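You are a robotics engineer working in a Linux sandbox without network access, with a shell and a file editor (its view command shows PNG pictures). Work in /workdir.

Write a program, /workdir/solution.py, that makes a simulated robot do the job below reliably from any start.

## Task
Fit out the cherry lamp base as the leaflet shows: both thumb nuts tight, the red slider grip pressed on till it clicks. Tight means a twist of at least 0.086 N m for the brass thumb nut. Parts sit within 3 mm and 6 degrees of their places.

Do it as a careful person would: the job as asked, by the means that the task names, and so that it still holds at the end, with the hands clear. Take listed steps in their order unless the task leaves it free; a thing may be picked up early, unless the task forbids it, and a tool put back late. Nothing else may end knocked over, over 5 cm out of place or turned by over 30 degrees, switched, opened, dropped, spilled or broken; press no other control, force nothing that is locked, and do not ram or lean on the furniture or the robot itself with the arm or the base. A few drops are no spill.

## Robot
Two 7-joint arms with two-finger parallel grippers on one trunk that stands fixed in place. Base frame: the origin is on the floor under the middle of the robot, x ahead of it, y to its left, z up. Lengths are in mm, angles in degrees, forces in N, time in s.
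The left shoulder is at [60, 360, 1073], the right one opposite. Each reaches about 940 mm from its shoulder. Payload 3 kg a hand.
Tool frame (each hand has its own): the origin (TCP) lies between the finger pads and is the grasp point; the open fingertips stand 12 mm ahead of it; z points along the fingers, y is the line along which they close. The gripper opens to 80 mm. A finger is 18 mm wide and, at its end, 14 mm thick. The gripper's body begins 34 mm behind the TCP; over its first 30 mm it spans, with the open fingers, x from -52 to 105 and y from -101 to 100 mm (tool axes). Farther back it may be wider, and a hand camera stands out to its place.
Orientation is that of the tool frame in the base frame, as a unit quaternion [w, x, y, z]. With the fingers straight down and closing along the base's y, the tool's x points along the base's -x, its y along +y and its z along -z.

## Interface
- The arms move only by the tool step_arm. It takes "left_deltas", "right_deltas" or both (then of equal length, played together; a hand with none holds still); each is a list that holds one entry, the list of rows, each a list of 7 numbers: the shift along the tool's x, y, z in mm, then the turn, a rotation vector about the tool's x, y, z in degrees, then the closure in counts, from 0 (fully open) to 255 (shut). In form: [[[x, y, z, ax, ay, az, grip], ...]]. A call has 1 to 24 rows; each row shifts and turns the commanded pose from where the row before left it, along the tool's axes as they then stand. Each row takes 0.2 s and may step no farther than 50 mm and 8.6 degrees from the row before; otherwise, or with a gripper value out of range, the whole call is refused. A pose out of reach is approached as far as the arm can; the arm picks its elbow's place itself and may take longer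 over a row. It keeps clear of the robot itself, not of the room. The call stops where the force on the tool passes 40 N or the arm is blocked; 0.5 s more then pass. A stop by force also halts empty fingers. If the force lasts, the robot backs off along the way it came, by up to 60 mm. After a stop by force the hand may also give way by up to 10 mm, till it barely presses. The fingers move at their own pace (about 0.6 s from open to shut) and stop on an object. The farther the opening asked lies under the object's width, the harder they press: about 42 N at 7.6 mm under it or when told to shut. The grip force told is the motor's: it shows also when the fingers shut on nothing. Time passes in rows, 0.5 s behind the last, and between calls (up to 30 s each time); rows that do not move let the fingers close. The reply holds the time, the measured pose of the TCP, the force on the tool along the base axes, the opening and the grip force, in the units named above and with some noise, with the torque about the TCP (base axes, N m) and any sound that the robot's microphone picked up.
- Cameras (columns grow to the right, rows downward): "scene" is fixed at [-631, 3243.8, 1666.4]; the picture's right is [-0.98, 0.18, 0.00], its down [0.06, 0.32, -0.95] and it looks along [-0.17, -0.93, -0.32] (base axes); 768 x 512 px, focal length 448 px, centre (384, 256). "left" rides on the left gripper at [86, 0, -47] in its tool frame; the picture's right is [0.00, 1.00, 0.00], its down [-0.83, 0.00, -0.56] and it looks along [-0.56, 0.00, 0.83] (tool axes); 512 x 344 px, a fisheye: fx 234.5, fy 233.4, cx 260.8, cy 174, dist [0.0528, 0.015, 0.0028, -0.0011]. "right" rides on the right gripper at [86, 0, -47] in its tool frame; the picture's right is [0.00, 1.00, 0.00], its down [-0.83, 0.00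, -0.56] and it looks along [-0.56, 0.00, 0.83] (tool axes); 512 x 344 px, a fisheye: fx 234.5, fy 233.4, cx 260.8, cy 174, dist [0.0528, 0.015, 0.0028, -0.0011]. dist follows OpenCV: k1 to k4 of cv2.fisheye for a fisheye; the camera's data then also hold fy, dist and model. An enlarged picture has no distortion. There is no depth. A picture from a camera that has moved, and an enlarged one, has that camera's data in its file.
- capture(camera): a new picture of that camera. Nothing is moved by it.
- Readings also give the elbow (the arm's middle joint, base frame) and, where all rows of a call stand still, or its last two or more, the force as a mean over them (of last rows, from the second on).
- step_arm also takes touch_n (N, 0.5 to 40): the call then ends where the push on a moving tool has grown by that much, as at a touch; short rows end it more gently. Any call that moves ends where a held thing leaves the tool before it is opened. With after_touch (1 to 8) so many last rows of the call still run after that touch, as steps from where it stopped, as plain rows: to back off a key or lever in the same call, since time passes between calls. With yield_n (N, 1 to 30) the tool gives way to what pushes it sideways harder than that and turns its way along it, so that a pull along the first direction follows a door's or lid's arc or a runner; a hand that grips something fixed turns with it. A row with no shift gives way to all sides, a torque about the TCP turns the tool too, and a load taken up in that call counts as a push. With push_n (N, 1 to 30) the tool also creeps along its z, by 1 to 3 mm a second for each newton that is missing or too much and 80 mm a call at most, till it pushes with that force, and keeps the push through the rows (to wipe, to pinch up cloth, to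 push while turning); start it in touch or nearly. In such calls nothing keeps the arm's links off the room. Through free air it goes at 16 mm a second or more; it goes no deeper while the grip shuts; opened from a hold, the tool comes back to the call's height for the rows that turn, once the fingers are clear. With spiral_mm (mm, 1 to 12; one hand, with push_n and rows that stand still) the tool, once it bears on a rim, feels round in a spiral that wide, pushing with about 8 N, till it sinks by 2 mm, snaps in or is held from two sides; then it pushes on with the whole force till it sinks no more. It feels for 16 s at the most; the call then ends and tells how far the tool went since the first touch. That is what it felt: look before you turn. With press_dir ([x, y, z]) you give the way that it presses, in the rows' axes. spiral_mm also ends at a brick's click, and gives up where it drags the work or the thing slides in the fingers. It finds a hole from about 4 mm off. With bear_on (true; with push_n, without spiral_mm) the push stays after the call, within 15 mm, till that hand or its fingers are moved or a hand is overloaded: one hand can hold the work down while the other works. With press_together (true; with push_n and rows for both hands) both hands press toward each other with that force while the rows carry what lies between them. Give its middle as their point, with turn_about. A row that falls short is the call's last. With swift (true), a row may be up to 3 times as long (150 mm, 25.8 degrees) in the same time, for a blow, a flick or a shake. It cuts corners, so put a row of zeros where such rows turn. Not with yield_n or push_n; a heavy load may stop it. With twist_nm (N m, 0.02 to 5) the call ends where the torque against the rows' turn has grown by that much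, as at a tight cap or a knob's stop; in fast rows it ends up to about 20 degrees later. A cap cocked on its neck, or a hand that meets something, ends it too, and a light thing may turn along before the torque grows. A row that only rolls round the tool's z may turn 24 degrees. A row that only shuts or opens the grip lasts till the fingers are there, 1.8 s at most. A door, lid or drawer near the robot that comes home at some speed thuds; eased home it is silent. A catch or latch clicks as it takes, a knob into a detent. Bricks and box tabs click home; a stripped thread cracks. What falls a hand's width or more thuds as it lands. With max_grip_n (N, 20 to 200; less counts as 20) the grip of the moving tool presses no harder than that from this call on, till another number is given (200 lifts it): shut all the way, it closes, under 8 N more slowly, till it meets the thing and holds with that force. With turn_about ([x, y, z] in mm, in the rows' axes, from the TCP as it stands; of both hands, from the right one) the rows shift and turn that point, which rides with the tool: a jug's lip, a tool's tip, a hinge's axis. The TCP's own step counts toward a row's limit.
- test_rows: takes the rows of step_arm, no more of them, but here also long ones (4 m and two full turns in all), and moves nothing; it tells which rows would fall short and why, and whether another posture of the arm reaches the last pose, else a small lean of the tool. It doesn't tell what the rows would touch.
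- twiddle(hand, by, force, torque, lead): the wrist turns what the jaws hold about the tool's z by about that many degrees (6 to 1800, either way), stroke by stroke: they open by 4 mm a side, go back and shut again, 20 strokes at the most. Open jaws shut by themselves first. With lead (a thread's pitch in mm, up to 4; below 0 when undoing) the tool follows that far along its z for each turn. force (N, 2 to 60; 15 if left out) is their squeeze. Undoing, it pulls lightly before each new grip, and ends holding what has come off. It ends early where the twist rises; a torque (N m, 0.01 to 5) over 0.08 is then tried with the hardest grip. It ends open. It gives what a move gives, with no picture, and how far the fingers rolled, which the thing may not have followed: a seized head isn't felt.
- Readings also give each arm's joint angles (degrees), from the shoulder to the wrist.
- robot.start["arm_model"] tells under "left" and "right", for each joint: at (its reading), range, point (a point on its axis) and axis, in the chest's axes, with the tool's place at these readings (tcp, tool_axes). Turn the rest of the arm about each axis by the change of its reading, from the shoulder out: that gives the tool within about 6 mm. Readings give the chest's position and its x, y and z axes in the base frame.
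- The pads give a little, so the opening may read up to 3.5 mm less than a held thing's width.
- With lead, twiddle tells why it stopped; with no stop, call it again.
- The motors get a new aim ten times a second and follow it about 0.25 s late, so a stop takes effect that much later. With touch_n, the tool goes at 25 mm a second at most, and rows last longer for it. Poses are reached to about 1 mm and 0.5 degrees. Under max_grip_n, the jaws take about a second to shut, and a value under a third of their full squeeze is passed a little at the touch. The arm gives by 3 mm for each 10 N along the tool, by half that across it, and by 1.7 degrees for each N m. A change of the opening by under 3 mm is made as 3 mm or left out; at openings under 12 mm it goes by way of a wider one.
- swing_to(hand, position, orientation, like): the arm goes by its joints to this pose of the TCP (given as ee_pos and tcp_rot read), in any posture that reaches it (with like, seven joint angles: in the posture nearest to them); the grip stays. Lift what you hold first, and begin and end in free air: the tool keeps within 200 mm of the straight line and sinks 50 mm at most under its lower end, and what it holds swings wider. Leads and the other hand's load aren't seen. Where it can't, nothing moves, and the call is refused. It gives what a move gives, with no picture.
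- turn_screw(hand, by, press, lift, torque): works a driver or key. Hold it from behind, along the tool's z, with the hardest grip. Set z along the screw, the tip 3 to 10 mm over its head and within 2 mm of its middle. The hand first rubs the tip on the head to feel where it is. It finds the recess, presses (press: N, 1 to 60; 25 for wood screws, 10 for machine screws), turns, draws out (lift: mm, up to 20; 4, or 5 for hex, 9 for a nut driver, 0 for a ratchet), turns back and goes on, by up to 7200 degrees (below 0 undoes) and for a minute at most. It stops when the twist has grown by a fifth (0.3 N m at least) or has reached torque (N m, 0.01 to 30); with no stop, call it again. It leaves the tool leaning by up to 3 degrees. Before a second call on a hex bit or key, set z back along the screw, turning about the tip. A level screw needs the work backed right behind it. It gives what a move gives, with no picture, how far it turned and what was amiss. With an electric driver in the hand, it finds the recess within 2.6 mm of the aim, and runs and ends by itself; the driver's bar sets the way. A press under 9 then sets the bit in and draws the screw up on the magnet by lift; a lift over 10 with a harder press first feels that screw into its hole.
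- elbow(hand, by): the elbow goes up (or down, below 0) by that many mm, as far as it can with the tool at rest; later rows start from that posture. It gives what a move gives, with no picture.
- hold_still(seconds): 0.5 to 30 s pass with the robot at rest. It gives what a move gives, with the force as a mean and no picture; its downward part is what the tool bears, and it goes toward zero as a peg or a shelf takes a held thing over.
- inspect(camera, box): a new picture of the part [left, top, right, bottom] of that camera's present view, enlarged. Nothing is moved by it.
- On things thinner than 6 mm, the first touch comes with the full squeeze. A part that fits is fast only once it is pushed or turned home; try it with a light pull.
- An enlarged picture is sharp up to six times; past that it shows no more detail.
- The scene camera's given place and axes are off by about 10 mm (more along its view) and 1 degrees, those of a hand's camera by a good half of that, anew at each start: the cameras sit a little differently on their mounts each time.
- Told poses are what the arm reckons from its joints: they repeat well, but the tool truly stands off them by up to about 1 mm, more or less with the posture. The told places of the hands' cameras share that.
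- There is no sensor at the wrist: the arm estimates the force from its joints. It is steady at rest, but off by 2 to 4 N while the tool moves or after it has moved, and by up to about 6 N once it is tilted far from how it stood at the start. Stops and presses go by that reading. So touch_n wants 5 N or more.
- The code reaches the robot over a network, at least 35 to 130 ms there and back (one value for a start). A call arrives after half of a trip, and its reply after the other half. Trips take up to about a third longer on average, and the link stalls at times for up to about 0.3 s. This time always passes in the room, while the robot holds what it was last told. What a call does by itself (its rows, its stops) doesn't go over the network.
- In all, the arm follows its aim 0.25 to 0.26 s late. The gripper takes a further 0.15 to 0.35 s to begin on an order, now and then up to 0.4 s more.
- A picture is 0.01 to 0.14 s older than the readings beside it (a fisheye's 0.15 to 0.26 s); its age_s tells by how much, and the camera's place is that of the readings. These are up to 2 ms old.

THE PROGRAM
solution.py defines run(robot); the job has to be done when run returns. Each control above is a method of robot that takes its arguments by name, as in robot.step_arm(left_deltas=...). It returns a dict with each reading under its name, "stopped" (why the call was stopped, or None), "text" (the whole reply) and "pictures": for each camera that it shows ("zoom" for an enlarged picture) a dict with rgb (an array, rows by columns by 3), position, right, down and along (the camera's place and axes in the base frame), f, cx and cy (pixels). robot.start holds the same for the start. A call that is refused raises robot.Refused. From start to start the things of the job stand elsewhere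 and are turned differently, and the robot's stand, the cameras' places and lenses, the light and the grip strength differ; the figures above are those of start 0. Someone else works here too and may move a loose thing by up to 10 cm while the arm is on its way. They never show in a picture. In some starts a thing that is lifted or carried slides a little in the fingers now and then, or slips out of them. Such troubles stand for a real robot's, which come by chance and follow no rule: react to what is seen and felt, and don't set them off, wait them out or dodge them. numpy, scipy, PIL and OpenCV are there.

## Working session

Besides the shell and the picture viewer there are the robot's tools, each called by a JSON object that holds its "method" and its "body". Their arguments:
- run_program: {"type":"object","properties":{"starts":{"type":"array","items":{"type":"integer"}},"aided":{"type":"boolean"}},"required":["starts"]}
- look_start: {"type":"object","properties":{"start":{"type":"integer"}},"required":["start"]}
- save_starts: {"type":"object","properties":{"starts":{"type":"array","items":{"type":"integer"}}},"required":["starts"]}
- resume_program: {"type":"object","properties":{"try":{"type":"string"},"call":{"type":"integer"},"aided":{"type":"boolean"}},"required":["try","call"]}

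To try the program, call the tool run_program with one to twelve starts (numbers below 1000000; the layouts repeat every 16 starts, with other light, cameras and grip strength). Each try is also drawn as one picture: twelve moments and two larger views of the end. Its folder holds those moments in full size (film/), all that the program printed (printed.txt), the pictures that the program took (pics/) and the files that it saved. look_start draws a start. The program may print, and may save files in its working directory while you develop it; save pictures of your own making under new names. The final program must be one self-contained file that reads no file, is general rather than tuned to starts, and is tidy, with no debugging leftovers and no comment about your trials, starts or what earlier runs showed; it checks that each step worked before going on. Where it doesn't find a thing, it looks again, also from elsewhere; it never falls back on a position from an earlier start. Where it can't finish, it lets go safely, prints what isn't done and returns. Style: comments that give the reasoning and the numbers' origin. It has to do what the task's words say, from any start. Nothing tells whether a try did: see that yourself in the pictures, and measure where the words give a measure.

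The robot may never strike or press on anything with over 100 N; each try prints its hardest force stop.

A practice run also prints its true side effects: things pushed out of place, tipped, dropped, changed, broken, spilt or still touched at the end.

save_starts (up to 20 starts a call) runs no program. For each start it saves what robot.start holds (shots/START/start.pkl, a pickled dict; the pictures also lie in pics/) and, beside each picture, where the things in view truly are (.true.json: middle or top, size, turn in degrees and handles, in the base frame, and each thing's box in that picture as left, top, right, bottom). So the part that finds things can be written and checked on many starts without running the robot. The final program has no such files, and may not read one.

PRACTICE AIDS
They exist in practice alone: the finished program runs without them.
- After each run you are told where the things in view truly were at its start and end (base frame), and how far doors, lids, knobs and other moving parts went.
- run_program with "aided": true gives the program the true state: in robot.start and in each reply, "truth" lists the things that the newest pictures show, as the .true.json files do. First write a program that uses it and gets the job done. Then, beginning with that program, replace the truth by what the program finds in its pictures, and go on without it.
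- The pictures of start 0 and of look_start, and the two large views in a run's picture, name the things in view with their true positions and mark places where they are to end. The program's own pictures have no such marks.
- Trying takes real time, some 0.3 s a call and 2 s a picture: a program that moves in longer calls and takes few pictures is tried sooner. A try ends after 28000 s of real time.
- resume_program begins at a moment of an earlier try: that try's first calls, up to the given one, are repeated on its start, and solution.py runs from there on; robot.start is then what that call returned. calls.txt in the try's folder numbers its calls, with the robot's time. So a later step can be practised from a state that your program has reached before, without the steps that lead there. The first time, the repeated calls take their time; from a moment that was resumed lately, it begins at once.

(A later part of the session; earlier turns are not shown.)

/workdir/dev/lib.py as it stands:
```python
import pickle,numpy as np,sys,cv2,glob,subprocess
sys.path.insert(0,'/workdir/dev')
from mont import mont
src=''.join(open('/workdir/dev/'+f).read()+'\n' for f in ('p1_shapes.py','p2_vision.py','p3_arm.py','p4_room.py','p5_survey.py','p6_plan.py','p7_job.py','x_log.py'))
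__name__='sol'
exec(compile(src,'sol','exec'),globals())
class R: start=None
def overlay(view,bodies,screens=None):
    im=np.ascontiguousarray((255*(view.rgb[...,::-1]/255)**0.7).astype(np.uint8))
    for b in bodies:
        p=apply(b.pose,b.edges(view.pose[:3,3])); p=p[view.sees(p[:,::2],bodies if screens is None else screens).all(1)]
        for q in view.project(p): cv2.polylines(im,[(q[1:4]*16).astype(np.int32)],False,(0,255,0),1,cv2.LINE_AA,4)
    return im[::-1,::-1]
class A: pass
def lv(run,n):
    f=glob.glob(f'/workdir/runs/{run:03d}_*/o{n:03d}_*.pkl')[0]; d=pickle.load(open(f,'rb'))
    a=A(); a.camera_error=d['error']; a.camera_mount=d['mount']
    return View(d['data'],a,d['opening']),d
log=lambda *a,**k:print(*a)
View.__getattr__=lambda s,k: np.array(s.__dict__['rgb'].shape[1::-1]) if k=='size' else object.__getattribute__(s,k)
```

```bash
cd /workdir/dev && cat p3_arm.py
```

```text
# ------------------------------------------------------------------------------ arms

class Chain:
    """An arm's joints as robot.start tells them, worked for many postures at once."""

    def __init__(self, model, chest):
        self.zero, self.range = np.array(model["at"]), np.array(model["range"], float)
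        self.points = apply(chest, model["point"])
        self.axes = np.array(model["axis"]) @ chest[:3, :3].T
        self.axes /= norm(self.axes, axis=1, keepdims=True)
        self.tool = chest @ frame(model["tcp"], Rotation.from_matrix(np.transpose(model["tool_axes"])).as_matrix())
        self.shoulder = self.points[0]

    def forward(self, joints):
        """Tool poses, and a point on each joint's axis and that axis."""
        pose = np.tile(np.eye(4), (len(joints), 1, 1))
        points, axes = [], []
        for i, (point, axis) in enumerate(zip(self.points, self.axes)):
            points.append(pose[:, :3, :3] @ point + pose[:, :3, 3])
            axes.append(pose[:, :3, :3] @ axis)
            angle = np.radians(joints[:, i] - self.zero[i])[:, None, None]
            cross = np.cross(np.eye(3), axis)
            link = np.tile(np.eye(4), (len(joints), 1, 1))
            link[:, :3, :3] += np.sin(angle) * cross + (1 - np.cos(angle)) * cross @ cross
            link[:, :3, 3] = point - link[:, :3, :3] @ point
            pose = pose @ link
        return pose @ self.tool, np.stack(points, 1), np.stack(axes, 1)

    def solve(self, goals, elbow):
        """Postures for the tool poses, the third joint swinging the elbow aside by `elbow`.

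        Also tells which poses the arm is long enough for, and which postures keep the joints' limits.
        """
        goals = np.asarray(goals)
        out = goals[:, :3, 3] - self.shoulder
        joints = np.tile([0.0, 30, elbow, 95, 0, 55, 0], (len(goals), 1))
        joints[:, 0] = np.degrees(np.arctan2(out[:, 1], out[:, 0])) * np.sign(self.axes[0, 2])
        pose, _, axes = self.forward(joints)
        sine = (np.cross(pose[:, :3, 1], goals[:, :3, 1]) * axes[:, 6]).sum(1)
        joints[:, 6] = np.degrees(np.arctan2(sine, (pose[:, :3, 1] * goals[:, :3, 1]).sum(1)))
        for _ in range(25):
            pose, points, axes = self.forward(joints)
            spin = Rotation.from_matrix(goals[:, :3, :3] @ pose[:, :3, :3].transpose(0, 2, 1)).as_rotvec()
            error = np.c_[(goals - pose)[:, :3, 3] / 300, spin]
            rate = np.concatenate([np.cross(axes, pose[:, None, :3, 3] - points) / 300, axes], 2)
            rate[:, 2] = 0
            change = np.linalg.solve(rate @ rate.transpose(0, 2, 1) + 1e-4 * np.eye(7), rate @ error[..., None])
            change = np.degrees(change[..., 0])
            joints += change / np.maximum(1, abs(change).max(1, keepdims=True) / 20)
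            joints[:, 3] = joints[:, 3].clip(32, None)      # the arm is at full stretch at 27
        middle = self.range[6].mean()
        joints[:, 6] = wrap(joints[:, 6] - middle) + middle
        within = ((joints > self.range[:, 0] + 6) & (joints < self.range[:, 1] - 6)).all(1)
        return joints, norm(error, axis=1) < 0.002, within

    def balls(self, joints):
        """Centres and radii of balls that hold the elbow, the forearm and the wrist."""
        pose, points, axes = self.forward(joints)
        centres = [points[:, 3] - 72 * axes[:, 3], points[:, 3] + 72 * axes[:, 3],
                   (points[:, 3] + points[:, 5]) / 2, points[:, 5], points[:, 5] + 72 * axes[:, 5],
                   pose[:, :3, 3] - 230 * pose[:, :3, 2]]
        return np.stack(centres, 1), np.array([58, 58, 80, 66, 58, 60])


def box_points(low, high, step):
    """Points on the faces of a box."""
    axes = [np.linspace(a, b, int(abs(b - a) / step) + 2) for a, b in zip(low, high)]
    grid = np.stack(np.meshgrid(*axes, indexing="ij"), -1)
    inner = np.zeros(grid.shape[:3], bool)
    inner[1:-1, 1:-1, 1:-1] = True
    return grid[~inner]


# The hand in its tool frame: the data sheet's outline, split up as the other hand's camera shows it.
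HAND = np.concatenate([box_points(*box) for box in (
    ((-20, -101, -50), (20, 101, -34), 7),          # body, lower part
    ((-26, -101, -100), (26, 101, -50), 10),        # body, upper part
    ((-52, -17, -80), (-26, 17, -43), 7),           # box on its side
    ((26, -7, -100), (80, 7, -72), 10),             # camera's bracket
    ((-40, -92, -152), (40, 102, -100), 16),        # the wrist's button grip and cable
    ((-42, -42, -230), (42, 42, -152), 20))]
    + [apply(frame((90.5, 0, -67), turn((0, -34, 0))), box_points((-14, -16, -13), (14, 16, 13), 6))])     # camera


def finger_points(opening):
    half = opening / 2
    slant = box_points((-10, 0, -22), (10, 14.2, -7), 5)
    slant[:, 1] += half - 0.8 * (slant[:, 2] + 7)
    one = np.r_[box_points((-9, half, -7), (9, half + 14.2, 12), 4), slant,
                box_points((-11, half + 7, -34), (11, half + 27, -22), 6)]
    return np.r_[one, one * (1, -1, 1)]


class Arm:
    """One arm: its moves, its fingers and its camera."""

    def __init__(self, link, name):
        self.link, self.name = link, name
        start = link.last
        chest = frame(start["chest position"], np.transpose(start["chest axes"]))
        self.chain = Chain(start["arm_model"][name], chest)
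        self.aim = self.pose        # the commanded pose, from which rows count
        self.closure = 0
        self.gripped = 0.0          # the opening at which the fingers took hold
        self.part, self.held, self.load = None, None, np.zeros((0, 3))
        self.camera_error = np.eye(4)
        self.camera_mount, self.mount_count = np.eye(4), 0
        self.first_view = self.finger_view = self.view(start["pictures"][name])

    def reading(self, what):
        return self.link.last[f"{self.name}_{what}"]

    @property
    def pose(self):
        w, x, y, z = self.reading("tcp_rot")
        return frame(self.reading("ee_pos"), Rotation.from_quat([x, y, z, w]).as_matrix())

    @property
    def joints(self):
        return np.array(self.reading("joint angles"), float)

    @property
    def opening(self):
        return float(self.reading("grip_width"))

    @property
    def holding(self):
        return self.held is not None and self.opening > self.gripped - 3

    def hold(self, part, pose):
        """Notes the pose and the points, in the tool frame, of what the hand holds, or that it has let go."""
        if self.part is not None:
            self.part.left_at = (self.pose @ self.held)[:3, 3]
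        self.part, self.held = part, pose
        self.load = np.zeros((0, 3)) if part is None else Body(part.shape, pose).outline(0)[::4]

    def view(self, picture):
        """Wraps a picture. The told mount is averaged, as the told turn has only three digits."""
        view = View(picture, self, self.opening)
        off = inv(self.pose @ self.camera_mount) @ view.told
        self.mount_count += 1
        self.camera_mount = self.camera_mount @ nudge(np.r_[off[:3, 3], turn_vector(off[:3, :3])] / self.mount_count)
        return view

    def capture(self):
        self.link.settle()
        return self.view(self.link.call("capture", camera=self.name)["pictures"][self.name])

    def zoom(self, box, focal=np.inf):
        """An enlarged picture, shrunk again if its focal length is over `focal`."""
        self.link.settle()
        picture = dict(self.link.call("inspect", camera=self.name, box=[int(v) for v in box])["pictures"]["zoom"])
        share = min(1.0, focal / picture["f"])
        picture["rgb"] = cv2.resize(picture["rgb"], None, fx=share, fy=share, interpolation=cv2.INTER_AREA)
        picture.update({key: picture[key] * share for key in ("f", "fy", "cx", "cy") if key in picture})
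        return self.view(picture)

    def zoom_on(self, points, least=84, most=260):
        """An enlarged picture that holds the points; under 84 pixels there is no more detail.

        At more than 4.5 pixels a mm, the parts' rounded edges would no longer look sharp.
        """
        seen = apply(inv(self.pose @ self.camera_mount @ self.camera_error), points)
        pixels = self.first_view.pixels(seen)
        size = np.clip(np.ptp(pixels, axis=0).max() + 16, least, most)
        middle = np.clip((pixels.min(0) + pixels.max(0)) / 2, size / 2, self.first_view.size - size / 2)
        return self.zoom([*(middle - size / 2), *(middle + size / 2)], 4.5 * norm(seen.mean(0)))

    def find_fingers(self):
        """The camera may sit 20 mm off its told place; the fingers, whose place is known, tell where."""
        view = self.first_view
        for roll in (20, -40, 20):
            self.camera_error = np.eye(4)
            support = Fit([], [], camera=(5, 5, 9, 0.6, 0.6, 0.6), finger_views=[view]).search(30000, 15)
            log('fingers', self.name, round(support, 2), six(self.camera_error))
            if support > 0.55:      # the true fit has 0.7 or more, a wrong one about 0.4
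                pixels = view.project(view.fingers().outline(0))
                box = np.clip([pixels.min(0) - (20, 60), pixels.max(0) + (20, 60)], 0, view.size)
                self.finger_view = self.zoom(box.ravel())
                return
            self.line(self.aim @ flat(0, 0, 0, roll))       # for another background
            view = self.capture()
        raise Trouble(f"the {self.name} camera does not show the fingers")

    def rows(self, rows, **options):
        """Plays rows of six numbers; returns why they were stopped, or None."""
        rows = [[*map(float, row), self.closure] for row in rows]
        reply = self.link.call("step_arm", **{f"{self.name}_deltas": [rows]}, **options)
        for row in rows:
            self.aim = self.aim @ nudge(row[:6])
        if reply["stopped"]:
            self.aim = self.pose
        return reply["stopped"]

    def line(self, goal, stride=25.0, **options):
        """Moves straight to a pose in rows of `stride` mm; returns why it stopped short, or None."""
        way = inv(self.aim) @ goal
        spin = turn_vector(way[:3, :3])
        count = int(max(norm(way[:3, 3]) / stride, norm(spin) / 6)) + 1
        rows = [[*(turn(spin * i / count).T @ way[:3, 3] / count), *(spin / count)] for i in range(count)]
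        for first in range(0, count, 24):
            stopped = self.rows(rows[first:first + 24], **options)
            if stopped:
                return stopped
        return None

    def open_to(self, width, **options):
        self.closure = int(np.clip(round(255 * (1 - width / 80)), 0, 255))
        self.rows([np.zeros(6)], **options)

    def swing(self, goal, joints, halvings=3):
        """Goes by the joints, in two halves where the way is long or refused as a whole."""
        if abs(joints - self.joints).max() < 120 or not halvings:
            x, y, z, w = Rotation.from_matrix(goal[:3, :3]).as_quat()
            try:
                reply = self.link.call("swing_to", hand=self.name, position=goal[:3, 3].tolist(),
                                       orientation=[float(v) for v in (w, x, y, z)], like=joints.tolist())
                self.aim = self.pose if reply["stopped"] else goal
                return reply["stopped"]
            except Refusal:
                if not halvings:
                    raise
        middle = (self.joints + joints) / 2
        return (self.swing(self.chain.forward(middle[None])[0][0], middle, halvings - 1)
                or self.swing(goal, joints, halvings - 1))

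    def twiddle(self, by, squeeze):
        """Screws on what is between the fingers; returns how far they rolled and why they stopped."""
        reply = self.link.call("twiddle", hand=self.name, by=float(by), force=squeeze, lead=PITCH, torque=TIGHTEN)
        self.aim, self.closure = self.pose, int(255 * (1 - self.opening / 80))
        return reply["fingers rolled"], reply["stopped"]


class Link:
    """The robot, with its newest readings at hand."""

    def __init__(self, robot):
        self.robot, self.last = robot, robot.start
        self.moved = self.clicked = False

    def call(self, tool, **arguments):
        try:
            reply = getattr(self.robot, tool)(**arguments)
        except self.robot.Refused as refusal:
            raise Refusal(f"{tool} was refused: {refusal}") from refusal
        if "clock" in reply:
            self.last = reply
        self.clicked |= any(sound in str(reply.get("heard")) for sound in ("snap", "click"))
        self.moved = tool in ("step_arm", "swing_to", "twiddle")
        return reply

    def settle(self):
        """A move's last millimetres come late, and a picture is up to 0.26 s older than its pose."""
        if self.moved:
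            self.call("hold_still", seconds=0.6)
```

```bash
cd /workdir/dev && cat p6_plan.py && cat sub.py && cat build.sh final.py
```

```text
# ------------------------------------------------------------------------------ planning

# Near the bench, the camera touches at a lean of 38 to its side, the gripper's body at 52 to the other.
LEAN_LIMITS = (-48, 35)
FACES = [frame(axes=turn(way)) for way in ((0, 0, 0), (0, 90, 0), (0, -90, 0), (90, 0, 0), (-90, 0, 0), (180, 0, 0))]
# The part is taken at `pose` and brought to `goal`, which is its seat if the way is `final`.
Way = namedtuple("Way", "merit arm grasp pose goal final")


def joined(first, second):
    """The merit of a way whose ends have these merits: the worse one counts most."""
    return np.minimum(first, second) + 0.2 * (first + second)


def quarters(pose):
    """By how many quarter turns a part is off upright."""
    return round(tilt_of(pose) / 90)


def landing(part, tool):
    """The face on which a part, held at `tool`, is best set down, as the pose in which it then rests.

    Also the turn by which it will be off that pose as it is let go. None if it can't be set down.
    """
    across = tool[:3, 1]
    for face in FACES:
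        up = face[2, :3]
        ahead = np.cross(across, up)
        lean = np.degrees(np.arctan2(tool[:3, 2] @ ahead, -tool[:3, 2] @ up))
        off = lean - np.clip(lean, *LEAN_LIMITS)
        tips_at = np.degrees(np.arctan2(abs(ahead) @ part.size, abs(up) @ part.size))
        if abs(across @ up) < 0.3 and abs(off) <= min(0.6 * tips_at, 26 if up[2] > 0.5 else 10):
            return face, frame(axes=turn(off * across))
    return None


def rights(part, rest, grasp):
    """Whether a hand can so take a part that rests so on z = 0, and set it down a quarter turn nearer to upright."""
    hand = rest @ grasp.tool
    lands = hand[2, 2] < -0.6 and abs(hand[2, 1]) < 0.05 and landing(part, grasp.tool)
    return lands and quarters(lands[0]) < quarters(rest) and apply(hand, np.r_[finger_points(40), HAND])[:, 2].min() > 1


def grounded(part, pose, tool=None):
    """The pose at the height at which the part, or the fingers that hold it, come down on z = 0."""
    points = Body(part.shape, pose).outline(0)
    if tool is not None:
        points = np.r_[points, apply(pose @ tool, finger_points(40)) - (0, 0, 1.2)]
    return raised(pose, -points[:, 2].min())


def toppled(part, pose):
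    """The pose in which a part comes to rest on the bench, when it is let go a little off level."""
    face = max(FACES, key=lambda face: face[2, :3] @ pose[2, :3])
    return raised(grounded(part, flat(*pose[:2, 3], 0, yaw_of(pose @ inv(face))) @ face), BENCH_Z)


class Planner:
    """Chooses arm and grasp such that the hand has room both where a part is and where it goes."""

    def __init__(self, survey):
        self.survey, self.room = survey, survey.room
        self.shunned = []       # poses of a hand at which something went wrong

    def grazes(self, part, grasp, hand):
        """Whether the open hand, on its way down, would meet the part itself."""
        points = apply(grasp.tool, np.r_[finger_points(jaws_for(grasp.width)), HAND])
        points = points[norm(points, axis=1) < 90]
        up = (grasp.tool @ inv(hand) @ upright(hand))[:3, 2]
        return part.shape.hides(points, points + HOVER * up, -1.8).any()

    def rate(self, arm, part, poses, grasps, enough=np.inf):
        """The merit of each grasp on the part at each pose: 10 at best, -inf where it can't be had.

        Clearance counts most, then an upright hand; from the robot's side the camera has the best
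        light. The costly tests stop once `enough` grasps have passed them. No `part` is given where
        the hand holds it already.
        """
        tools, widths, costs, _ = (np.array(column * len(poses)) for column in zip(*grasps))
        hands = np.repeat(poses, len(grasps), 0) @ tools
        lean = 180 - tilt_of(hands)
        merit = -0.1 * lean - 1.2 * (lean > 4.5) - 0.4 * hands[:, :2, 0] @ self.room.bench.pose[:2, 0] - costs
        for hand in self.shunned:
            merit -= 1.5 * (norm((hands - hand)[:, :3] * (45, 45, 45, 1), axis=(1, 2)) < 30)
        merit[(lean > 52) | (abs(hands[:, 2, 1]) > 0.65)] = -np.inf
        for width in set(widths):
            some = np.isfinite(merit) & (widths == width)
            kept = self.room.clearance(hands[some], jaws_for(width))
            merit[some] += np.where(kept >= 0, 11 - 11 / kept.clip(0.75), -np.inf)
        order = np.argsort(-merit)[:np.isfinite(merit).sum()]
        passed = []
        while len(order) and len(passed) < enough:
            some, order = order[:150], order[150:]
            reached = np.isfinite(self.room.postures(arm, backed(hands[some], HOVER), hands[some])[:, 0])
            passed += [i for i in some[reached] if not (part and self.grazes(part, grasps[i % len(grasps)], hands[i]))]
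        return np.where(np.isin(np.arange(len(merit)), passed), merit, -np.inf).reshape(len(poses), -1)

    def spots(self, part):
        """Roomy places on the mat; at each, poses 15 degrees apart."""
        room = self.room
        free = ndimage.distance_transform_edt(room.heights < 1) * room.CELL
        places = apply(room.bench.pose, list(product(range(-140, 131, 10), range(-220, 271, 10), (0,))))
        gaps = free[room.cells(places)[0]] - norm(part.size) / 2
        chosen = []
        for place, gap in sorted(zip(places, gaps), key=lambda pair: -pair[1]):
            if (gap > 6 or not chosen) and len(chosen) < 14 and all(norm(place - other) > 50 for other in chosen):
                chosen.append(place)
        return np.array([flat(*place, yaw) for place in chosen for yaw in range(0, 360, 15)])

    def risk(self, start, spots):
        """What speaks against spots: a part may slip out on a long way, and bounce off the bench near its front."""
        from_front = apply(inv(self.room.bench.pose), spots[:, :3, 3])[:, 0] - BENCH_FRONT
        return 0.003 * norm((spots - start)[:, :2, 3], axis=1) + 0.02 * (130 - from_front).clip(0)

    def at_seat(self, arm, part, seat):
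        """The grasps with which the arm can fit the part, the best first, each as a way without a start."""
        grasps = [grasp for grasp in part.grasps if grasp.fits]
        goals = seat @ part.turns
        merits = self.rate(arm, part, goals, grasps)
        if part.name == "thumb nut":        # the hand goes on to turn it by 120 degrees
            merits = np.min([np.roll(merits, steps, 0) for steps in (0, 4, 8)], axis=0)
        return [Way(column.max(), arm, grasp, None, goals[column.argmax()], True)
                for grasp, column in zip(grasps, merits.T) if column.max() > -np.inf]

    def onward(self, part, rest, spots, endings):
        """How well the part could be taken on, if it were to rest so at each of the spots."""
        merit = np.full(len(spots), -np.inf)
        if quarters(rest) == 0:
            ways = [way for arm in self.survey.arms for way in [way for way in endings if way.arm is arm][:3]]
        else:
            grasps = sorted((grasp for grasp in part.grasps if rights(part, rest, grasp)), key=lambda grasp: grasp.cost)
            ways = [Way(10, arm, grasp, None, None, False) for arm in self.survey.arms for grasp in grasps[:4]]
        for way in ways:
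            merits = self.rate(way.arm, part, spots @ rest, [way.grasp])[:, 0]
            if quarters(rest) == 0:
                merits = merits.reshape(-1, len(part.turns), 24 // len(part.turns))
                merits = np.broadcast_to(merits.max(1, keepdims=True), merits.shape).ravel()
            merit = np.maximum(merit, joined(merits, way.merit))
        return merit

    def change_overs(self, part, endings):
        """Ways to set the part down where, or how, it can be taken better."""
        spots, poses, onwards = self.spots(part), part.pose @ part.turns, {}
        options = [(grasp, *lands) for grasp in part.grasps for lands in [landing(part, grasp.tool)] if lands]
        for left in range(quarters(part.pose) + 2):
            some = [option for option in options if quarters(option[1]) == left]
            ways = []
            for arm in self.survey.arms if some else ():
                here = self.rate(arm, part, poses, [grasp for grasp, _, _ in some], enough=100)
                for i in np.argsort(-here.max(0))[:min(10, np.isfinite(here.max(0)).sum())]:
                    grasp, face, off = some[i]
                    if id(face) not in onwards:
                        onwards[id(face)] = self.onward(part, grounded(part, face), spots, endings)
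                    onward, goals = onwards[id(face)], spots @ grounded(part, face @ off, grasp.tool)
                    merits = np.minimum(joined(here[:, i].max(), self.rate(arm, part, goals, [grasp])[:, 0]), onward)
                    merits += 0.1 * (onward - tilt_of(face @ off @ inv(face))) - 3 - 6 * left
                    fall = goals[0, 2, 3] - (spots[0] @ grounded(part, face @ off))[2, 3]
                    merits -= 0.3 * fall + self.risk(part.pose, spots)
                    start = poses[here[:, i].argmax()]
                    ways.append(Way(merits.max(), arm, grasp, start, goals[merits.argmax()], False))
            yield from ways
            if any(way.merit > -3 - 6 * left for way in ways):
                return

    def endings(self, part):
        self.room.update(self.survey.bodies(part))
        seat = raised(self.survey.base.pose @ part.seat, part.drop)
        endings = sorted((way for arm in self.survey.arms for way in self.at_seat(arm, part, seat)),
                         key=lambda way: -way.merit)
        if not endings:
            raise Trouble(f"no hand has the room and the reach to fit the {part.name}")
        return endings

    def plan(self, part):
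        """The way to the part's seat or, where no grasp serves at both ends, to a place to change over."""
        endings, poses, ways = self.endings(part), part.pose @ part.turns, []
        for arm in self.survey.arms:
            mine = [ending for ending in endings if ending.arm is arm]
            if mine and tilt_of(part.pose) < 4:
                here = self.rate(arm, part, poses, [ending.grasp for ending in mine])
                ways += [ending._replace(merit=joined(column.max(), ending.merit), pose=poses[column.argmax()])
                         for ending, column in zip(mine, here.T)]
        if not any(way.merit > 1.1 * joined(10, endings[0].merit) - 4.5 for way in ways):
            ways += self.change_overs(part, endings)
        way = max(ways, key=lambda way: way.merit, default=None)
        if way is None or way.merit == -np.inf:
            part.lose()
            raise Trouble(f"no hand has the room and the reach to take the {part.name}")
        log('plan', part.name, way.arm.name, 'merit', round(way.merit, 1), 'w', way.grasp.width, 'cost', way.grasp.cost, 'at', way.grasp.tool[:3, 3].round(), 'leans', *[round(180 - tilt_of(p @ way.grasp.tool)) for p in (way.pose, way.goal)], 'yaws', *[round(yaw_of(p @ way.grasp.tool @ np.diag([-1., 1, -1, 1]))) for p in (way.pose, way.goal)], 'clear', self.room.clearance([way.pose @ way.grasp.tool, way.goal @ way.grasp.tool], jaws_for(way.grasp.width)), 'elbow', self.room.postures(way.arm, [way.pose @ way.grasp.tool, way.goal @ way.grasp.tool])[:, 2], 'to', 'seat' if way.final else (way.goal[:2, 3].round(), round(tilt_of(way.goal))))
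        return way

    def resting_place(self, arm, part):
        """A pose on a free place in which the arm can let go of the part as it holds it now."""
        self.room.update(self.survey.bodies(part))
        grasp = Grasp(inv(arm.held), arm.opening, 0, False)
        lands = landing(part, grasp.tool)
        if lands:
            goals = self.spots(part) @ grounded(part, lands[0] @ lands[1], grasp.tool)
            merits = self.rate(arm, None, goals, [grasp])[:, 0] - self.risk(arm.pose, goals)
            if merits.max() > -np.inf:
                return goals[merits.argmax()]
        raise Trouble(f"there is no free place for the {part.name}")
def sub(f,a,b,c=1):
    s=open(f).read(); assert a in s,(f,a); open(f,'w').write(s.replace(a,b,c))
def between(f,a,b,new):
    s=open(f).read(); i=s.index(a); j=s.index(b,i+1) if b else len(s); open(f,'w').write(s[:i]+new+s[j:])
#!/bin/bash
# usage: build.sh [extra.py ...]   (extra files are appended: test code)
cd /workdir/dev
cat p1_shapes.py > ../solution.py
for f in p2_vision.py p3_arm.py p4_room.py p5_survey.py p6_plan.py p7_job.py "$@"; do [ -f $f ] && { echo >> ../solution.py; cat $f >> ../solution.py; }; done
python -c "import ast;ast.parse(open('/workdir/solution.py').read())" && wc -l ../solution.py
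"""Builds the tidy solution.py from p1..p7: the same code without the development logging."""
import ast,re
files='p1_shapes.py p2_vision.py p3_arm.py p4_room.py p5_survey.py p6_plan.py p7_job.py'.split()
text='\n'.join(open('/workdir/dev/'+f).read() for f in files)
lines=[l for l in text.split('\n') if not re.match(r'\s*(log\(|for view in views: log\(|checkpoint\(|lags\.append)',l)]
text='\n'.join(lines).replace('bias, lags = np.zeros(3), []','bias = np.zeros(3)')
tree=ast.parse(text)
names={n.id for n in ast.walk(tree) if isinstance(n,ast.Name)}
assert not names&{'checkpoint','lags','open','pickle'} and not [n for n in ast.walk(tree) if isinstance(n,ast.Call) and getattr(n.func,'id','') in('log','six')]
open('/workdir/solution.py','w').write(text)
print(len(lines),'lines')
for i,l in enumerate(text.split('\n'),1):
    if len(l)>120: print(i,len(l),l)
```

```bash
cd /workdir/dev && cat p5_survey.py
```

```text
# ------------------------------------------------------------------------------ the kit

HOVER = 65.0        # this far over a grasp, the part lies in the middle of the camera's picture
SEEN = 0.32         # of a body's edges; in the right place they reach 0.4 to 0.8, elsewhere 0.25 at most
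FOUND = 0.47        # of a fallen part's edges; chance reaches about 0.43, the part itself 0.5 to 0.8
LEVEL = (3, 3, 0.3, 0.05, 0.05, 3)      # spread of a pose that is known to stand level
STANCES = ((15, 0), (-15, -12), (50, 0), (100, 18))     # to look at a place: how far short of it the hand is, its lean
# Leans of the hand on a part: fine steps near upright, where they decide the reach, coarse ones for fallen parts.
LEANS = np.unique(np.outer((-1, 1), (0, 5, 8, 10, 12, 14, 17, 20, 24, 28, 33, 40,
                                     47, 52, 57, 62, 70, 80, 90, 110, 132, 140, 147, 180)))
# The tool's pose in the part's frame, the part's width there, and whether it will do for fitting the part.
Grasp = namedtuple("Grasp", "tool width cost fits")


def plain(red, blue):
    """The colour of the white, grey and steel parts."""
    return abs(red) < 0.2 and abs(blue) < 0.25


def pinch(axes, width, length, bounds, tip, spare=False):
    """The grasps on two opposite faces, `width` apart, `length` long and between the heights `bounds`.

    The faces stand upright across y of `axes`, a frame on the part, and the camera looks along its x.
    The fingertips come down to the height `tip`; from the side or from below, as on a fallen part, the
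    pads aim at the faces' middle. Grasps higher up or off the middle hold less well. On a narrow part the
    hand may be rolled a little, which lifts one end of its wide body. Such grasps, and a `spare` pinch,
    only serve to bring the part to where it can be taken better.
    """
    slides = [0, 2.5, 5] + [0.3 * length] * (length > 25) + [0.5 * length] * (length > 20)
    options = {(side * slide, 0) for slide in slides for side in (-1, 1)} | ({(0, 5), (0, -5)} if width < 20 else set())
    grasps = []
    for (slide, roll), lean in product(sorted(options), LEANS):
        face = np.stack(np.meshgrid(np.unique((slide + np.arange(-12, 13)).clip(-length / 2, length / 2)),
                                    0, np.arange(*bounds, 0.5)), -1)[0]
        if abs(lean) < 50:
            height, lifts = tip + 4 * np.cos(np.radians(lean)) + 8 * np.sin(np.radians(abs(lean))), (0, 2.5, 5, 8)
        else:
            height, lifts = np.mean(bounds), (-7, -3.5, 0, 3.5, 7)
        for lift in lifts:
            tool = nudge((slide, 0, height + lift, roll, 0, 0)) @ hand_down((0, 0, 0), 0, lean) @ frame((0, 0, -8))
            x, _, z = np.moveaxis(apply(inv(tool), face), -1, 0)
            if ((abs(x) <= 7) & (z > -6) & (z < 11)).sum(1).max() >= 6:     # 3 mm of the face bear on the pads
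                cost = 0.5 * np.sqrt(abs(slide)) + 0.5 * abs(roll) + (0.8 if abs(lean) < 50 else 0.2) * abs(lift)
                fits = not (spare or slide or roll or lift > 2.5 or abs(lean) > 20)
                grasps.append(Grasp(axes @ tool, width, cost + 3 * spare, fits))
    return grasps


class Part(Body):
    """A part of the kit.

    `seat` is its place in the lamp base's frame. From `mouth` over that on it can catch on something,
    and the hand brings it to `drop` over it. Turns by `step` about its upright axis leave it as it was.
    `colour` judges log(red / green) and log(blue / green), the mat being grey.
    """

    def __init__(self, name, shape, grasps, seat, mouth, drop=0.0, step=180, colour=plain, rest=0.0, squeeze=30):
        super().__init__(shape)
        self.name, self.grasps, self.seat, self.mouth, self.drop = name, grasps, frame(seat), mouth, drop
        self.colour, self.rest, self.squeeze = colour, rest, squeeze
        self.round = step < 180
        self.turns = np.array([flat(0, 0, 0, yaw) for yaw in range(0, 360, step)])
        self.height = shape.tops()[:, 2].max()
        self.size = np.r_[np.ptp(shape.tops()[:, :2], axis=0), self.height]
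        self.done = False
        self.left_at = None     # where a hand last had it or touched it
        self.misses = []        # poses in which a closer look did not find it

    def spread(self, spread):
        return np.array(spread, float) * (1, 1, 1, 1, 1, 1e-3 if self.round else 1)

    def lose(self):
        self.misses.append(self.pose)
        self.pose = None

    def missed(self, pose):
        """How often the part was not found when looked for in about this pose."""
        middle = (0, 0, self.height / 2)
        return sum(norm(apply(miss - pose, middle)) < 10 and abs(tilt_of(miss) - tilt_of(pose)) < 45
                   for miss in self.misses)

    def settled(self, pose, yaw):
        """A pose found in the pictures, freed of what can only be the fit's error. Round parts face `yaw`."""
        def gap(pose):
            return Body(self.shape, pose).outline(0)[:, 2].min() - BENCH_Z
        middle = frame((0, 0, self.height / 2))
        if self.name == "thumb nut" and tilt_of(pose) > 90:     # its two ends are alike
            pose = pose @ middle @ frame(axes=turn((180, 0, 0))) @ inv(middle)
        # The base has low steps that can prop a part up a little; the bench has none.
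        if np.radians(tilt_of(pose)) * self.size[:2].max() < (6 if gap(pose) < 3 else 3):
            pose = flat(*(pose @ middle)[:3, 3], yaw if self.round else yaw_of(pose)) @ inv(middle)
        elif self.round:        # turned so that its y axis, along which the fingers close, is level
            pose = pose @ flat(0, 0, 0, heading_of(pose[2]))
        return raised(pose, -gap(pose)) if gap(pose) < 3 else pose


def kit():
    """The parts in the leaflet's order. The thin-walled ones are held more gently."""
    along, across = np.eye(4), flat(0, 0, 0, 90)

    def block(length, width, bounds, tip):
        return pinch(along, width, length, bounds, tip) + pinch(across, length, width, bounds, tip)

    def fallen(length, width, height):
        """By top and bottom, for a small part that has fallen on its side."""
        return pinch(frame((0, 0, height / 2), turn((90, 0, 0))), height, length,
                     (-width / 2, width / 2), 1.5 - width / 2, spare=True)

    def nut(side):
        """A nut is screwed on about the tool's axis, so the hand must stand upright on it."""
        grasps = [grasp._replace(fits=grasp.fits and tilt_of(grasp.tool) > 179)
                  for grasp in pinch(along, 15.8, 0, (0, 10.7), 1.2) + fallen(10, 15.8, 10.7)]
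        return Part("thumb nut", nut_shape(), grasps, (side * STUD_X, 0, 7.8), 4.2, drop=4.2, step=15, squeeze=44,
                    colour=lambda red, blue: blue < -0.08 and red - blue > 0.12 and red < 0.45)
    return [
        # The liner sinks deeper than the fingers may go: it is let go with the tips 1.7 mm over the base.
        Part("pocket liner", liner_shape(), block(67.0, 42.6, (0, 26.5), 18.0), (0, 0, -30), 30, drop=13.7,
             colour=lambda red, blue: blue - red > 0.22),
        Part("dimmer module", module_shape(),
             block(56.0, 24.1, (21.8, 30.8), 23.5) + pinch(along, 32.2, 56.2, (0, 19.5), 10, spare=True),
             (0, 0, -21.8), 20),
        Part("dimmer insert", insert_shape(), block(66.8, 34.4, (0, 9.9), 2.0), (0, 0, 0.5), 10),
        # The plate is taken by its top step, as its full width leaves the open jaws no play, or at the end
        # of the arm's reach by the bar beside its window. The tips stay 1.4 mm over its lowest step, or
        # 0.8 where a leaning hand would else get too little hold.
        Part("switch plate", plate_shape(),
             [grasp for tip in (3.3, 2.7) for grasp in pinch(along, 61.5, 100, (2, 7.5), tip)]
             + [grasp for bar in (flat(-44.5, 0, 0, 90), flat(44.5, 0, 0, 90))
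                for grasp in pinch(bar, 20.5, 18, (2, 7.5), 2.7, spare=True)],
             (0, 0, 0), 13, drop=1.2, rest=PLATE_REST),
        nut(-1), nut(1),
        Part("slider grip", grip_shape(), block(11.9, 26.7, (0, 12.7), 2.5) + fallen(11.9, 26.7, 12.7), (0, 0, 11), 6,
             squeeze=44, colour=lambda red, blue: red > 0.2 and blue > -0.2),
        Part("pierced dome", dome_shape(), pinch(along, 47.2, 0, (0, 22.5), 8.0), (0, POST_Y, 0), 10, step=15)]


def jaws_for(width):
    """The opening with which the fingers come down round a part."""
    return width + 8


# ------------------------------------------------------------------------------ finding things

def borne(body, ground):
    """Whether the body's middle lies over the points at which it meets the ground, give or take 3 mm."""
    points = body.outline(0)
    feet = points[points[:, 2] - ground(points) < 3.5, :2].astype(np.float32)
    return len(feet) > 0 and cv2.pointPolygonTest(cv2.convexHull(feet), tuple(points.mean(0)[:2]), True) > -3


class Survey:
    """Finds the bench, the lamp base and the parts, and keeps the room's map up to date."""

    def __init__(self, arms, parts):
        self.arms, self.parts = arms, parts
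        self.base = Body(base_shape())
        self.fixtures = []
        self.white = {}
        self.stale = True       # whether the bench has to be looked over anew
        for arm in arms:
            arm.find_fingers()
        self.room = Room(arms, self.find_bench())

    def find_bench(self):
        views = [arm.first_view for arm in self.arms]
        for roll in (30, -60, 0):
            plan = Plan(flat(0, 0, BENCH_Z), (250, 1250), (-850, 850), 4.0)
            score, pose = plan.matches(views, bench_shape(), 0, np.arange(-70, 71), 1)[0]
            if score > 0.38:
                bench = Body(bench_shape(), pose)
                Fit(views, [(bench, (6, 6, 0.1, 0.01, 0.01, 1))]).refine()
                return bench
            for arm in self.arms:       # turning on the spot is all that is safe while the wall is unknown
                arm.line(arm.aim @ flat(0, 0, 0, roll))
                views.append(arm.capture())
        raise Trouble("the bench with the grey mat is not to be seen")

    def bodies(self, but=None):
        return [body for body in [self.base, *self.fixtures, *self.parts] if body.pose is not None and body is not but]

    def scan(self, from_behind):
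        """Pictures all along the bench, 80 mm apart: a wide and an enlarged one from each place."""
        bench = self.room.bench.pose
        heading, lean, xs = (180, -15, range(110, -61, -20)) if from_behind else (0, 0, range(-65, -166, -20))
        stations = {arm: [] for arm in self.arms}
        for y in range(-170, 471, 80):
            poses = [bench @ hand_down((x, y, 285), heading, lean) for x in xs]
            arm = min(self.arms, key=lambda arm: norm(arm.chain.shoulder - poses[0][:3, 3]))
            stations[arm] += [pose for pose, ok in zip(poses, self.room.reaches(arm, poses)) if ok][:1]
        wide, close = [], []
        for arm in self.arms[::-1]:
            if stations[arm]:
                self.room.park(self.room.other(arm))
                arm.open_to(80)
            for pose in stations[arm]:
                self.room.travel(arm, pose)
                wide.append(arm.capture())
                close.append(arm.zoom((131, 0, 381, 250)))      # all that the fingers leave free
        return wide, close

    def sweep(self):
        """Looks the bench over from the front, and from behind if something is still missing."""
        loose = [part for part in self.parts if not part.done]
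        for part in loose:
            part.pose = None
        for from_behind in (False, True):
            wide, close = self.scan(from_behind)
            if not self.find_base(close):
                continue
            first = not self.white
            if first:
                self.calibrate(close)
            if first or not from_behind:
                self.room.learn([stereo(a, b) for a, b in zip(wide, wide[1:]) if a.arm is b.arm])
            if first:
                self.room.forget(self.base)
                self.room.update([self.base])
                self.calibrate(close + self.circle_base())
            self.find_parts(close, [part for part in loose if part.pose is None])
            for body in self.bodies():
                self.room.forget(body)
            self.room.update(self.bodies())
            if all(part.pose is not None for part in loose):
                break
        if self.base.pose is None:
            raise Trouble("the lamp base is not to be seen")
        self.stale = False

    def base_middle(self):
        """Points around the pocket and the post."""
        return apply(self.base.pose, [(x, y, 0) for x in (-70, 70) for y in (-55, 85)])

    def circle_base(self):
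        """Close pictures of the base from opposite sides, in which a camera's errors show reversed."""
        arm = min(self.arms, key=lambda arm: norm(arm.chain.shoulder - self.base.pose[:3, 3]))
        self.room.park(self.room.other(arm))
        views = []
        for heading in yaw_of(self.room.bench.pose) + np.array([0, -45, 45, -90, 90]):
            poses = [hand_down(self.base.pose[:3, 3] + (0, 0, height), heading + yaw)
                     for height, yaw in ((140, 0), (80, -90), (80, 90))]
            if self.room.reaches(arm, poses).all():
                for pose in poses:
                    self.room.travel(arm, pose)
                    views.append(arm.zoom_on(self.base_middle(), most=300))
                break
        return views

    def move_base(self, pose):
        """What is fitted already goes with the base."""
        for part in self.parts:
            if part.done:
                part.pose = pose @ inv(self.base.pose) @ part.pose
        self.base.pose = pose

    def find_base(self, views):
        shape = base_shape()
        for part in self.parts:
            if part.done:
                shape.add(part.shape, part.seat[:3, 3])
        # Front and back differ only by the post, so a base that is known is not taken to have turned round.
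        yaws = np.arange(-180, 180, 2) if self.base.pose is None else (
            yaw_of(inv(self.room.bench.pose) @ self.base.pose) + np.arange(-60, 61, 2))
        plan = Plan(self.room.bench.pose, (-230, 260), (-340, 340), 2.0)
        base = Body(shape, plan.matches(views, shape, BASE_HEIGHT, yaws, 1)[0][1])
        support = Fit(views, [(base, LEVEL)]).refine()
        log('findbase', round(support, 2), None if self.base.pose is None else six(inv(self.base.pose) @ base.pose))
        if support > SEEN:
            height = BENCH_Z + BASE_HEIGHT if self.base.pose is None else self.base.pose[2, 3]
            self.move_base(flat(*base.pose[:2, 3], height, yaw_of(base.pose)))
        return self.base.pose is not None

    def calibrate(self, views):
        """The cameras sit a little differently each time: the base and the fingers tell how."""
        spread = np.array([3, 3, 0.6, 0.05, 0.05, 1])
        mat = apply(self.room.bench.pose, [(x, y, 0) for x in range(-150, 150, 15) for y in range(-280, 281, 15)])
        for arm in sorted(self.arms, key=lambda arm: norm(arm.chain.shoulder - self.base.pose[:3, 3])):
            mine = [view for view in views if view.arm is arm] or [arm.first_view]
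            Fit(mine, [(self.base, spread)], camera=(2, 2, 2, 0.6, 0.6, 0.6), finger_views=[arm.finger_view]).refine(20)
            spread = spread / 10        # the nearer arm has settled where the base is
            grey = np.concatenate([view.colours(mat, [self.base]) for view in mine + [arm.first_view]])
            self.white[arm] = np.median(grey[grey.mean(1) >= np.median(grey.mean(1))], axis=0)
        Fit(views, [(self.room.bench, (6, 6, 0.1, 0.01, 0.01, 1))]).refine(12)

    def coloured_like(self, part, body, views):
        """Whether the body has the part's colour in most pictures, or in the one that shows it best lit."""
        points = body.tops(3)
        seen = [np.median(colours, axis=0) - self.white[view.arm] for view in views
                for colours in [view.colours(points, [self.base])] if len(colours) > len(points) / 3]
        votes = [part.colour(red - green, blue - green) for red, green, blue in sorted(seen, key=np.mean)]
        return len(votes) > 0 and (votes[-1] or np.mean(votes) > 0.5)

    def find_parts(self, views, parts):
        """Larger parts first, since the small ones' outlines also fit details of the large."""
        plan = Plan(self.room.bench.pose, (-230, 260), (-340, 480), 1.5)
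        for part in sorted(parts, key=lambda part: -part.size.max()):
            known = [body for body in self.bodies() if body not in self.fixtures]
            taken = np.any([self.room.footprint(body, 2) for body in known], axis=0)
            yaws = [0] if part.round else np.arange(0, 180, 110 / part.size[0] + 1)
            found = []
            for rest in {0.0, part.rest}:
                for score, pose in plan.matches(views, part.shape, rest, yaws, 10, [self.base]):
                    body = Body(part.shape, pose)
                    if score < 0.2 or taken[self.room.footprint(body, 0)].mean() > 0.2 or self.room.overtops(body):
                        continue
                    score += Fit(views, [(body, part.spread(LEVEL))], self.bodies()).refine(4)
                    score -= 0.15 * part.missed(body.pose)
                    if score > 0.62 and self.coloured_like(part, body, views):
                        found.append((score, body.pose))
            log('found', part.name, *[f'{s:.2f}@{p[:3, 3].round(1)}' for s, p in sorted(found, key=lambda f: -f[0])[:2]])
            if found:
                part.pose = max(found, key=lambda find: find[0])[1]
                if part.pose[2, 3] > BENCH_Z + 6 and not self.fixtures:
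                    block = Shape()
                    block.solid((-55, -32, -PLATE_REST), (55, 32, 0))
                    self.fixtures.append(Body(block, part.pose))

    def look_round(self, place, headings=None, stances=STANCES):
        """Pictures of a place from up to four sides, from a height at which the hand clears the post."""
        arm = min(self.arms, key=lambda arm: norm(arm.chain.shoulder - place))
        out = heading_of(place - arm.chain.shoulder)
        stations = {}
        for aside in (0, -80, 80, 180, -40, 40) if headings is None else wrap(np.array(headings) - out):
            poses = [flat(*place[:2], HIGH, out + aside) @ hand_down((-back, 0, 0), 0, lean) for back, lean in stances]
            good = self.room.reaches(arm, poses) & (self.room.clearance(poses, 80) >= MARGINS[-1])
            if good.any() and len(stations) < 4:
                stations[aside] = poses[good.argmax()]
        views = []
        for aside in sorted(stations):
            self.room.park(self.room.other(arm))
            self.room.travel(arm, stations[aside])
            if arm.closure:
                arm.open_to(80)
            views.append(arm.zoom((121, 0, 391, 270)))
        return views

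    def find_socket(self, grip, pose, views):
        """The grip's section is nearly square, so only its socket tells which way up it lies."""
        middle = frame((0, 0, grip.height / 2))
        poses = [pose @ middle @ frame(axes=turn((0, angle, 0))) @ inv(middle) for angle in range(0, 360, 90)]
        sides = [heading_of(pose[:3, 2]) for pose in poses if abs(pose[2, 2]) < 0.7]
        views = views + self.look_round(pose[:3, 3], sides, sorted(STANCES, reverse=True))
        socket = list(product((-1.3, 0, 1.3), (-3, -1.5, 0, 1.5, 3), (0,)))
        beside = list(product((-2, 0, 2), (-10.5, -9, -7.5, 7.5, 9, 10.5), (0,)))

        def contrast(pose):
            """In log(red), a plain face is even to 0.1; the socket stands out from its face by 0.3 or more."""
            steps = []
            for view in views:
                eye = apply(inv(pose), view.pose[:3, 3])
                inner, outer = (view.colours(apply(pose, points), self.bodies(grip)) for points in (socket, beside))
                if -eye[2] > 0.25 * norm(eye) and min(len(inner), len(outer)) > 5:
                    steps.append(np.median(outer[:, 0]) - np.median(inner[:, 0]))
            log('socket', round(tilt_of(pose)), np.round(steps, 2))
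            # If it shows nowhere, it is on a face out of sight, most likely the lower one.
            return norm(steps) / np.sqrt(len(steps)) if steps else 0.13 + 0.03 * pose[2, 2]
        return max(poses, key=contrast)

    def has_room(self, part, body):
        """Whether the part can be where the body is: not sunk into the bench, nor where something else is."""
        points = body.outline(0)
        twins = [other.pose for other in self.parts if other.done and other.name == part.name]
        return (points[:, 2].min() > BENCH_Z - 4.5 and not self.room.boards[self.room.cells(points.mean(0))[0]]
                and not self.room.overtops(body) and all(norm((body.pose - twin)[:2, 3]) > 8 for twin in twins))

    def hunt(self, part, place):
        """Looks for a part that may have fallen over, within 115 mm of a place.

        Returns how well the pictures bear out the likeliest pose, and that pose.
        """
        known = self.bodies(part)
        self.room.update(known)
        views = self.look_round(place)
        if len(views) < 2:
            return 0, None
        if norm((place - self.base.pose[:3, 3])[:2]) < 130:     # a setback there may have shifted the light base
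            self.find_base(views)
            self.room.update(known)
        steps = np.arange(-100, 101, 4.0)
        places = np.array([(x, y, 0) for x in steps for y in steps if np.hypot(x, y) < 115]) + place * (1, 1, 0)
        ground = self.room.ground(known)
        hunt = Hunt(views, part.shape, known)

        def judge(pose):
            body = Body(part.shape, pose)
            fit = Fit(views, [(body, (3, 3, 3, 8, 8, 8))], known)
            # The edges of the bench and the leaflet fit some pose too, but hardly one that a part could keep.
            support = fit.refine(8) - 0.1 * part.missed(body.pose) - 0.1 * (not borne(body, ground))
            sound = (support > 0.4 and fit.evidence[0] > 6 * len(views) and self.has_room(part, body)
                     and self.coloured_like(part, body, views))
            log('hunt', part.name, round(support, 2), round(fit.evidence[0]), six(body.pose), round(tilt_of(body.pose)), borne(body, ground), sound)
            return sound * fit.evidence[0], support, body.pose
        # The part may also have fallen into its seat, where its edges run along those of the base.
        poses = hunt.search(places, ground) + [self.base.pose @ part.seat]
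        best = max(map(judge, poses), key=lambda find: find[0])
        if best[0] == 0:
            log('result', part.name, 0)
            return 0, None
        # Most parts have the same outline in several positions: their smaller features decide.
        _, support, pose = max([best, *map(judge, hunt.turned_over(best[2]))], key=lambda find: find[0])
        if part.name == "slider grip":
            pose = judge(self.find_socket(part, pose, views))[2]
        pose = part.settled(pose, yaw_of(self.base.pose))
        log('result', part.name, round(best[0]), round(support, 2), six(pose), round(tilt_of(pose)))
        for view in views: log('hunted', part.name, view=view, bodies=[Body(part.shape, pose)], screens=self.bodies() + [Body(part.shape, pose)])
        return support, pose

    def track(self, part, place):
        """The part's pose near a place, or None. A weak find needs a second look from right around it."""
        support, pose = self.hunt(part, place)
        return pose if pose is None or support >= FOUND else self.hunt(part, pose[:3, 3])[1]

    def locate(self, part):
        """Looks where the part was left, then over the whole bench, and then closely, piece by piece."""
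        if part.pose is not None and not self.stale:
            return
        pose = None if part.left_at is None or self.stale else self.track(part, part.left_at)
        if pose is None:
            self.sweep()
            if part.pose is not None and part.left_at is None:
                return
            places = list(apply(self.room.bench.pose, list(product((-105, 85), (-210, -30, 150, 330), (0,)))))
            if part.left_at is not None:
                places.sort(key=lambda place: norm(place - part.left_at))
            if part.pose is not None:       # it may have fallen over, and a sweep does not tell which side is up
                places.insert(0, part.pose[:3, 3])
            while places and pose is None:
                pose = self.track(part, places.pop(0))
        if pose is not None:
            part.pose = pose
        if part.pose is None:
            raise Missing(f"the {part.name} is not to be seen")
        self.room.forget(part)
```

```bash
cd /workdir/dev && cat x_log.py t_hunt0.py; ls ../runs | tr '\n' ' '; df -h /workdir | tail -1; nproc
```

```text
# ---- development logging
import pickle
np.set_printoptions(suppress=True,linewidth=200,precision=2)
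LOG={'n':0,'link':None}
def six(p): return np.r_[p[:3,3],turn_vector(p[:3,:3])].round(2)
def log(*a,view=None,bodies=(),screens=None):
    if view is not None:
        LOG['n']+=1; k=1
        im=np.ascontiguousarray((255*(view.rgb[...,::-1]/255)**0.7).astype(np.uint8))
        for b in bodies:
            p=apply(b.pose,b.edges(view.pose[:3,3])); p=p[view.sees(p[:,::2],bodies if screens is None else screens).all(1)]
            for q in view.project(p): cv2.polylines(im,[(q[1:4]*16).astype(np.int32)],False,(0,255,0),1,cv2.LINE_AA,4)
        cv2.imwrite(f"o{LOG['n']:03d}_{a[0]}.jpg",im[::-1,::-1])
        pickle.dump(dict(data=view.data,opening=view.opening,error=view.arm.camera_error,mount=view.arm.camera_mount,poses=[b.pose for b in bodies],what=a[:2]),open(f"o{LOG['n']:03d}_{a[0]}.pkl",'wb'))
        a=a+(f"#{LOG['n']}",)
    with open('log.txt','a') as f: print(f"[{LOG['link'].last['clock']:.0f} c{LOG['link'].calls}]" if LOG['link'] else '',*a,file=f)
_call=Link.call
def _logged(self,tool,**k):
    LOG['link']=self; self.calls=getattr(self,'calls',0)+1
    r=_call(self,tool,**k)
    t=r.get('text','')
    if r.get('heard'): log('   HEARD:',r['heard'])
    if r.get('stopped') and 'twist' not in r['stopped']: log('   STOP:',tool,r['stopped'][:90])
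    return r
Link.call=_logged

class _P(pickle.Pickler):
    def persistent_id(self,o):
        if LOG['link'] is not None and o is LOG['link'].robot: return ('robot',)
        if isinstance(o,type) and globals().get(o.__name__) is o and o.__module__==Link.__module__: return ('g',o.__name__)
        if type(o).__name__=='function' and o.__module__==Link.__module__: return ('f',o.__name__)
        return None
def checkpoint(job,name=''):
    with open(f"state_c{job.link.calls}.pkl",'wb') as f: _P(f).dump(job)
    log('checkpoint',name)
def restore(robot,path):
    class U(pickle.Unpickler):
        def persistent_load(self,p):
            return robot if p[0]=='robot' else globals().get(p[1])
    job=U(open(path,'rb')).load()
    for old,new in zip(job.parts,kit()):
        keep={k:getattr(old,k) for k in ('pose','done','misses','left_at') if hasattr(old,k)}
        old.__class__=new.__class__; old.__dict__.update(new.__dict__); old.__dict__.update(keep)
    job.link.last=robot.start; LOG['link']=job.link
    return job
from lib import *
def load(path):
    class U(pickle.Unpickler):
        def persistent_load(self,p): return None if p[0]=='robot' else globals().get(p[1])
    return U(open(path,'rb')).load()
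if sys.argv[0].endswith('t_hunt0.py'):
    sv,views,part,truth=load('/workdir/runs/035_start1/drop1.pkl')
    print(truth)
002_start1 003_start0 004_start0 005_start1 006_start1 007_start1 008_start1 009_start2 010_start0 010_start13 011_start0 012_start1 012_start2 012_start3 012_start4 012_start5 012_start6 012_start7 012_start8 013_start10 013_start11 013_start12 013_start13 013_start14 013_start15 013_start9 014_start12 015_start1 016_start1 017_start1 018_start1 019_start1 020_start1 021_start1 022_start1 023_start1 024_start1 024_start20 024_start29 025_start20 026_start1 027_start1 028_start17 029_start17 030_start17 031_start16 031_start17 031_start19 032_start18 032_start21 032_start22 032_start23 032_start24 032_start26 032_start27 032_start28 033_start1 034_start16 034_start18 035_start0 035_start1 035_start4 035_start8 036_start0 036_start1 036_start4 037_start1 037_start4 037_start8 038_start34 038_start37 038_start39 038_start41 038_start43 038_start44 038_start45 038_start46 038_start47 039_start34 039_start43 039_start44 039_start47 039_start48 039_start49 039_start51 039_start52 040_start53 040_start54 040_start55 040_start56 040_start57 040_start58 040_start59 040_start60 040_start61 040_start62 041_start63 041_start64 041_start65 041_start66 041_start67 041_start68 041_start69 041_start70 041_start71 041_start72 041_start73 041_start74 042_start63 043_start63 044_start63 045_start63 047_start63 047_start66 047_start75 047_start76 047_start77 047_start78 047_start79 047_start80 047_start81 047_start82 047_start83 047_start84 048_start82 049_start1 049_start18 049_start36 050_start85 050_start86 050_start87 050_start88 050_start89 050_start90 050_start91 050_start92 050_start93 050_start94 050_start95 050_start96 051_start100 051_start101 051_start102 051_start103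 051_start104 051_start105 051_start106 051_start109 051_start111 051_start97 051_start98 051_start99 /dev/vda        252G   30G   52G  37% /
2
```

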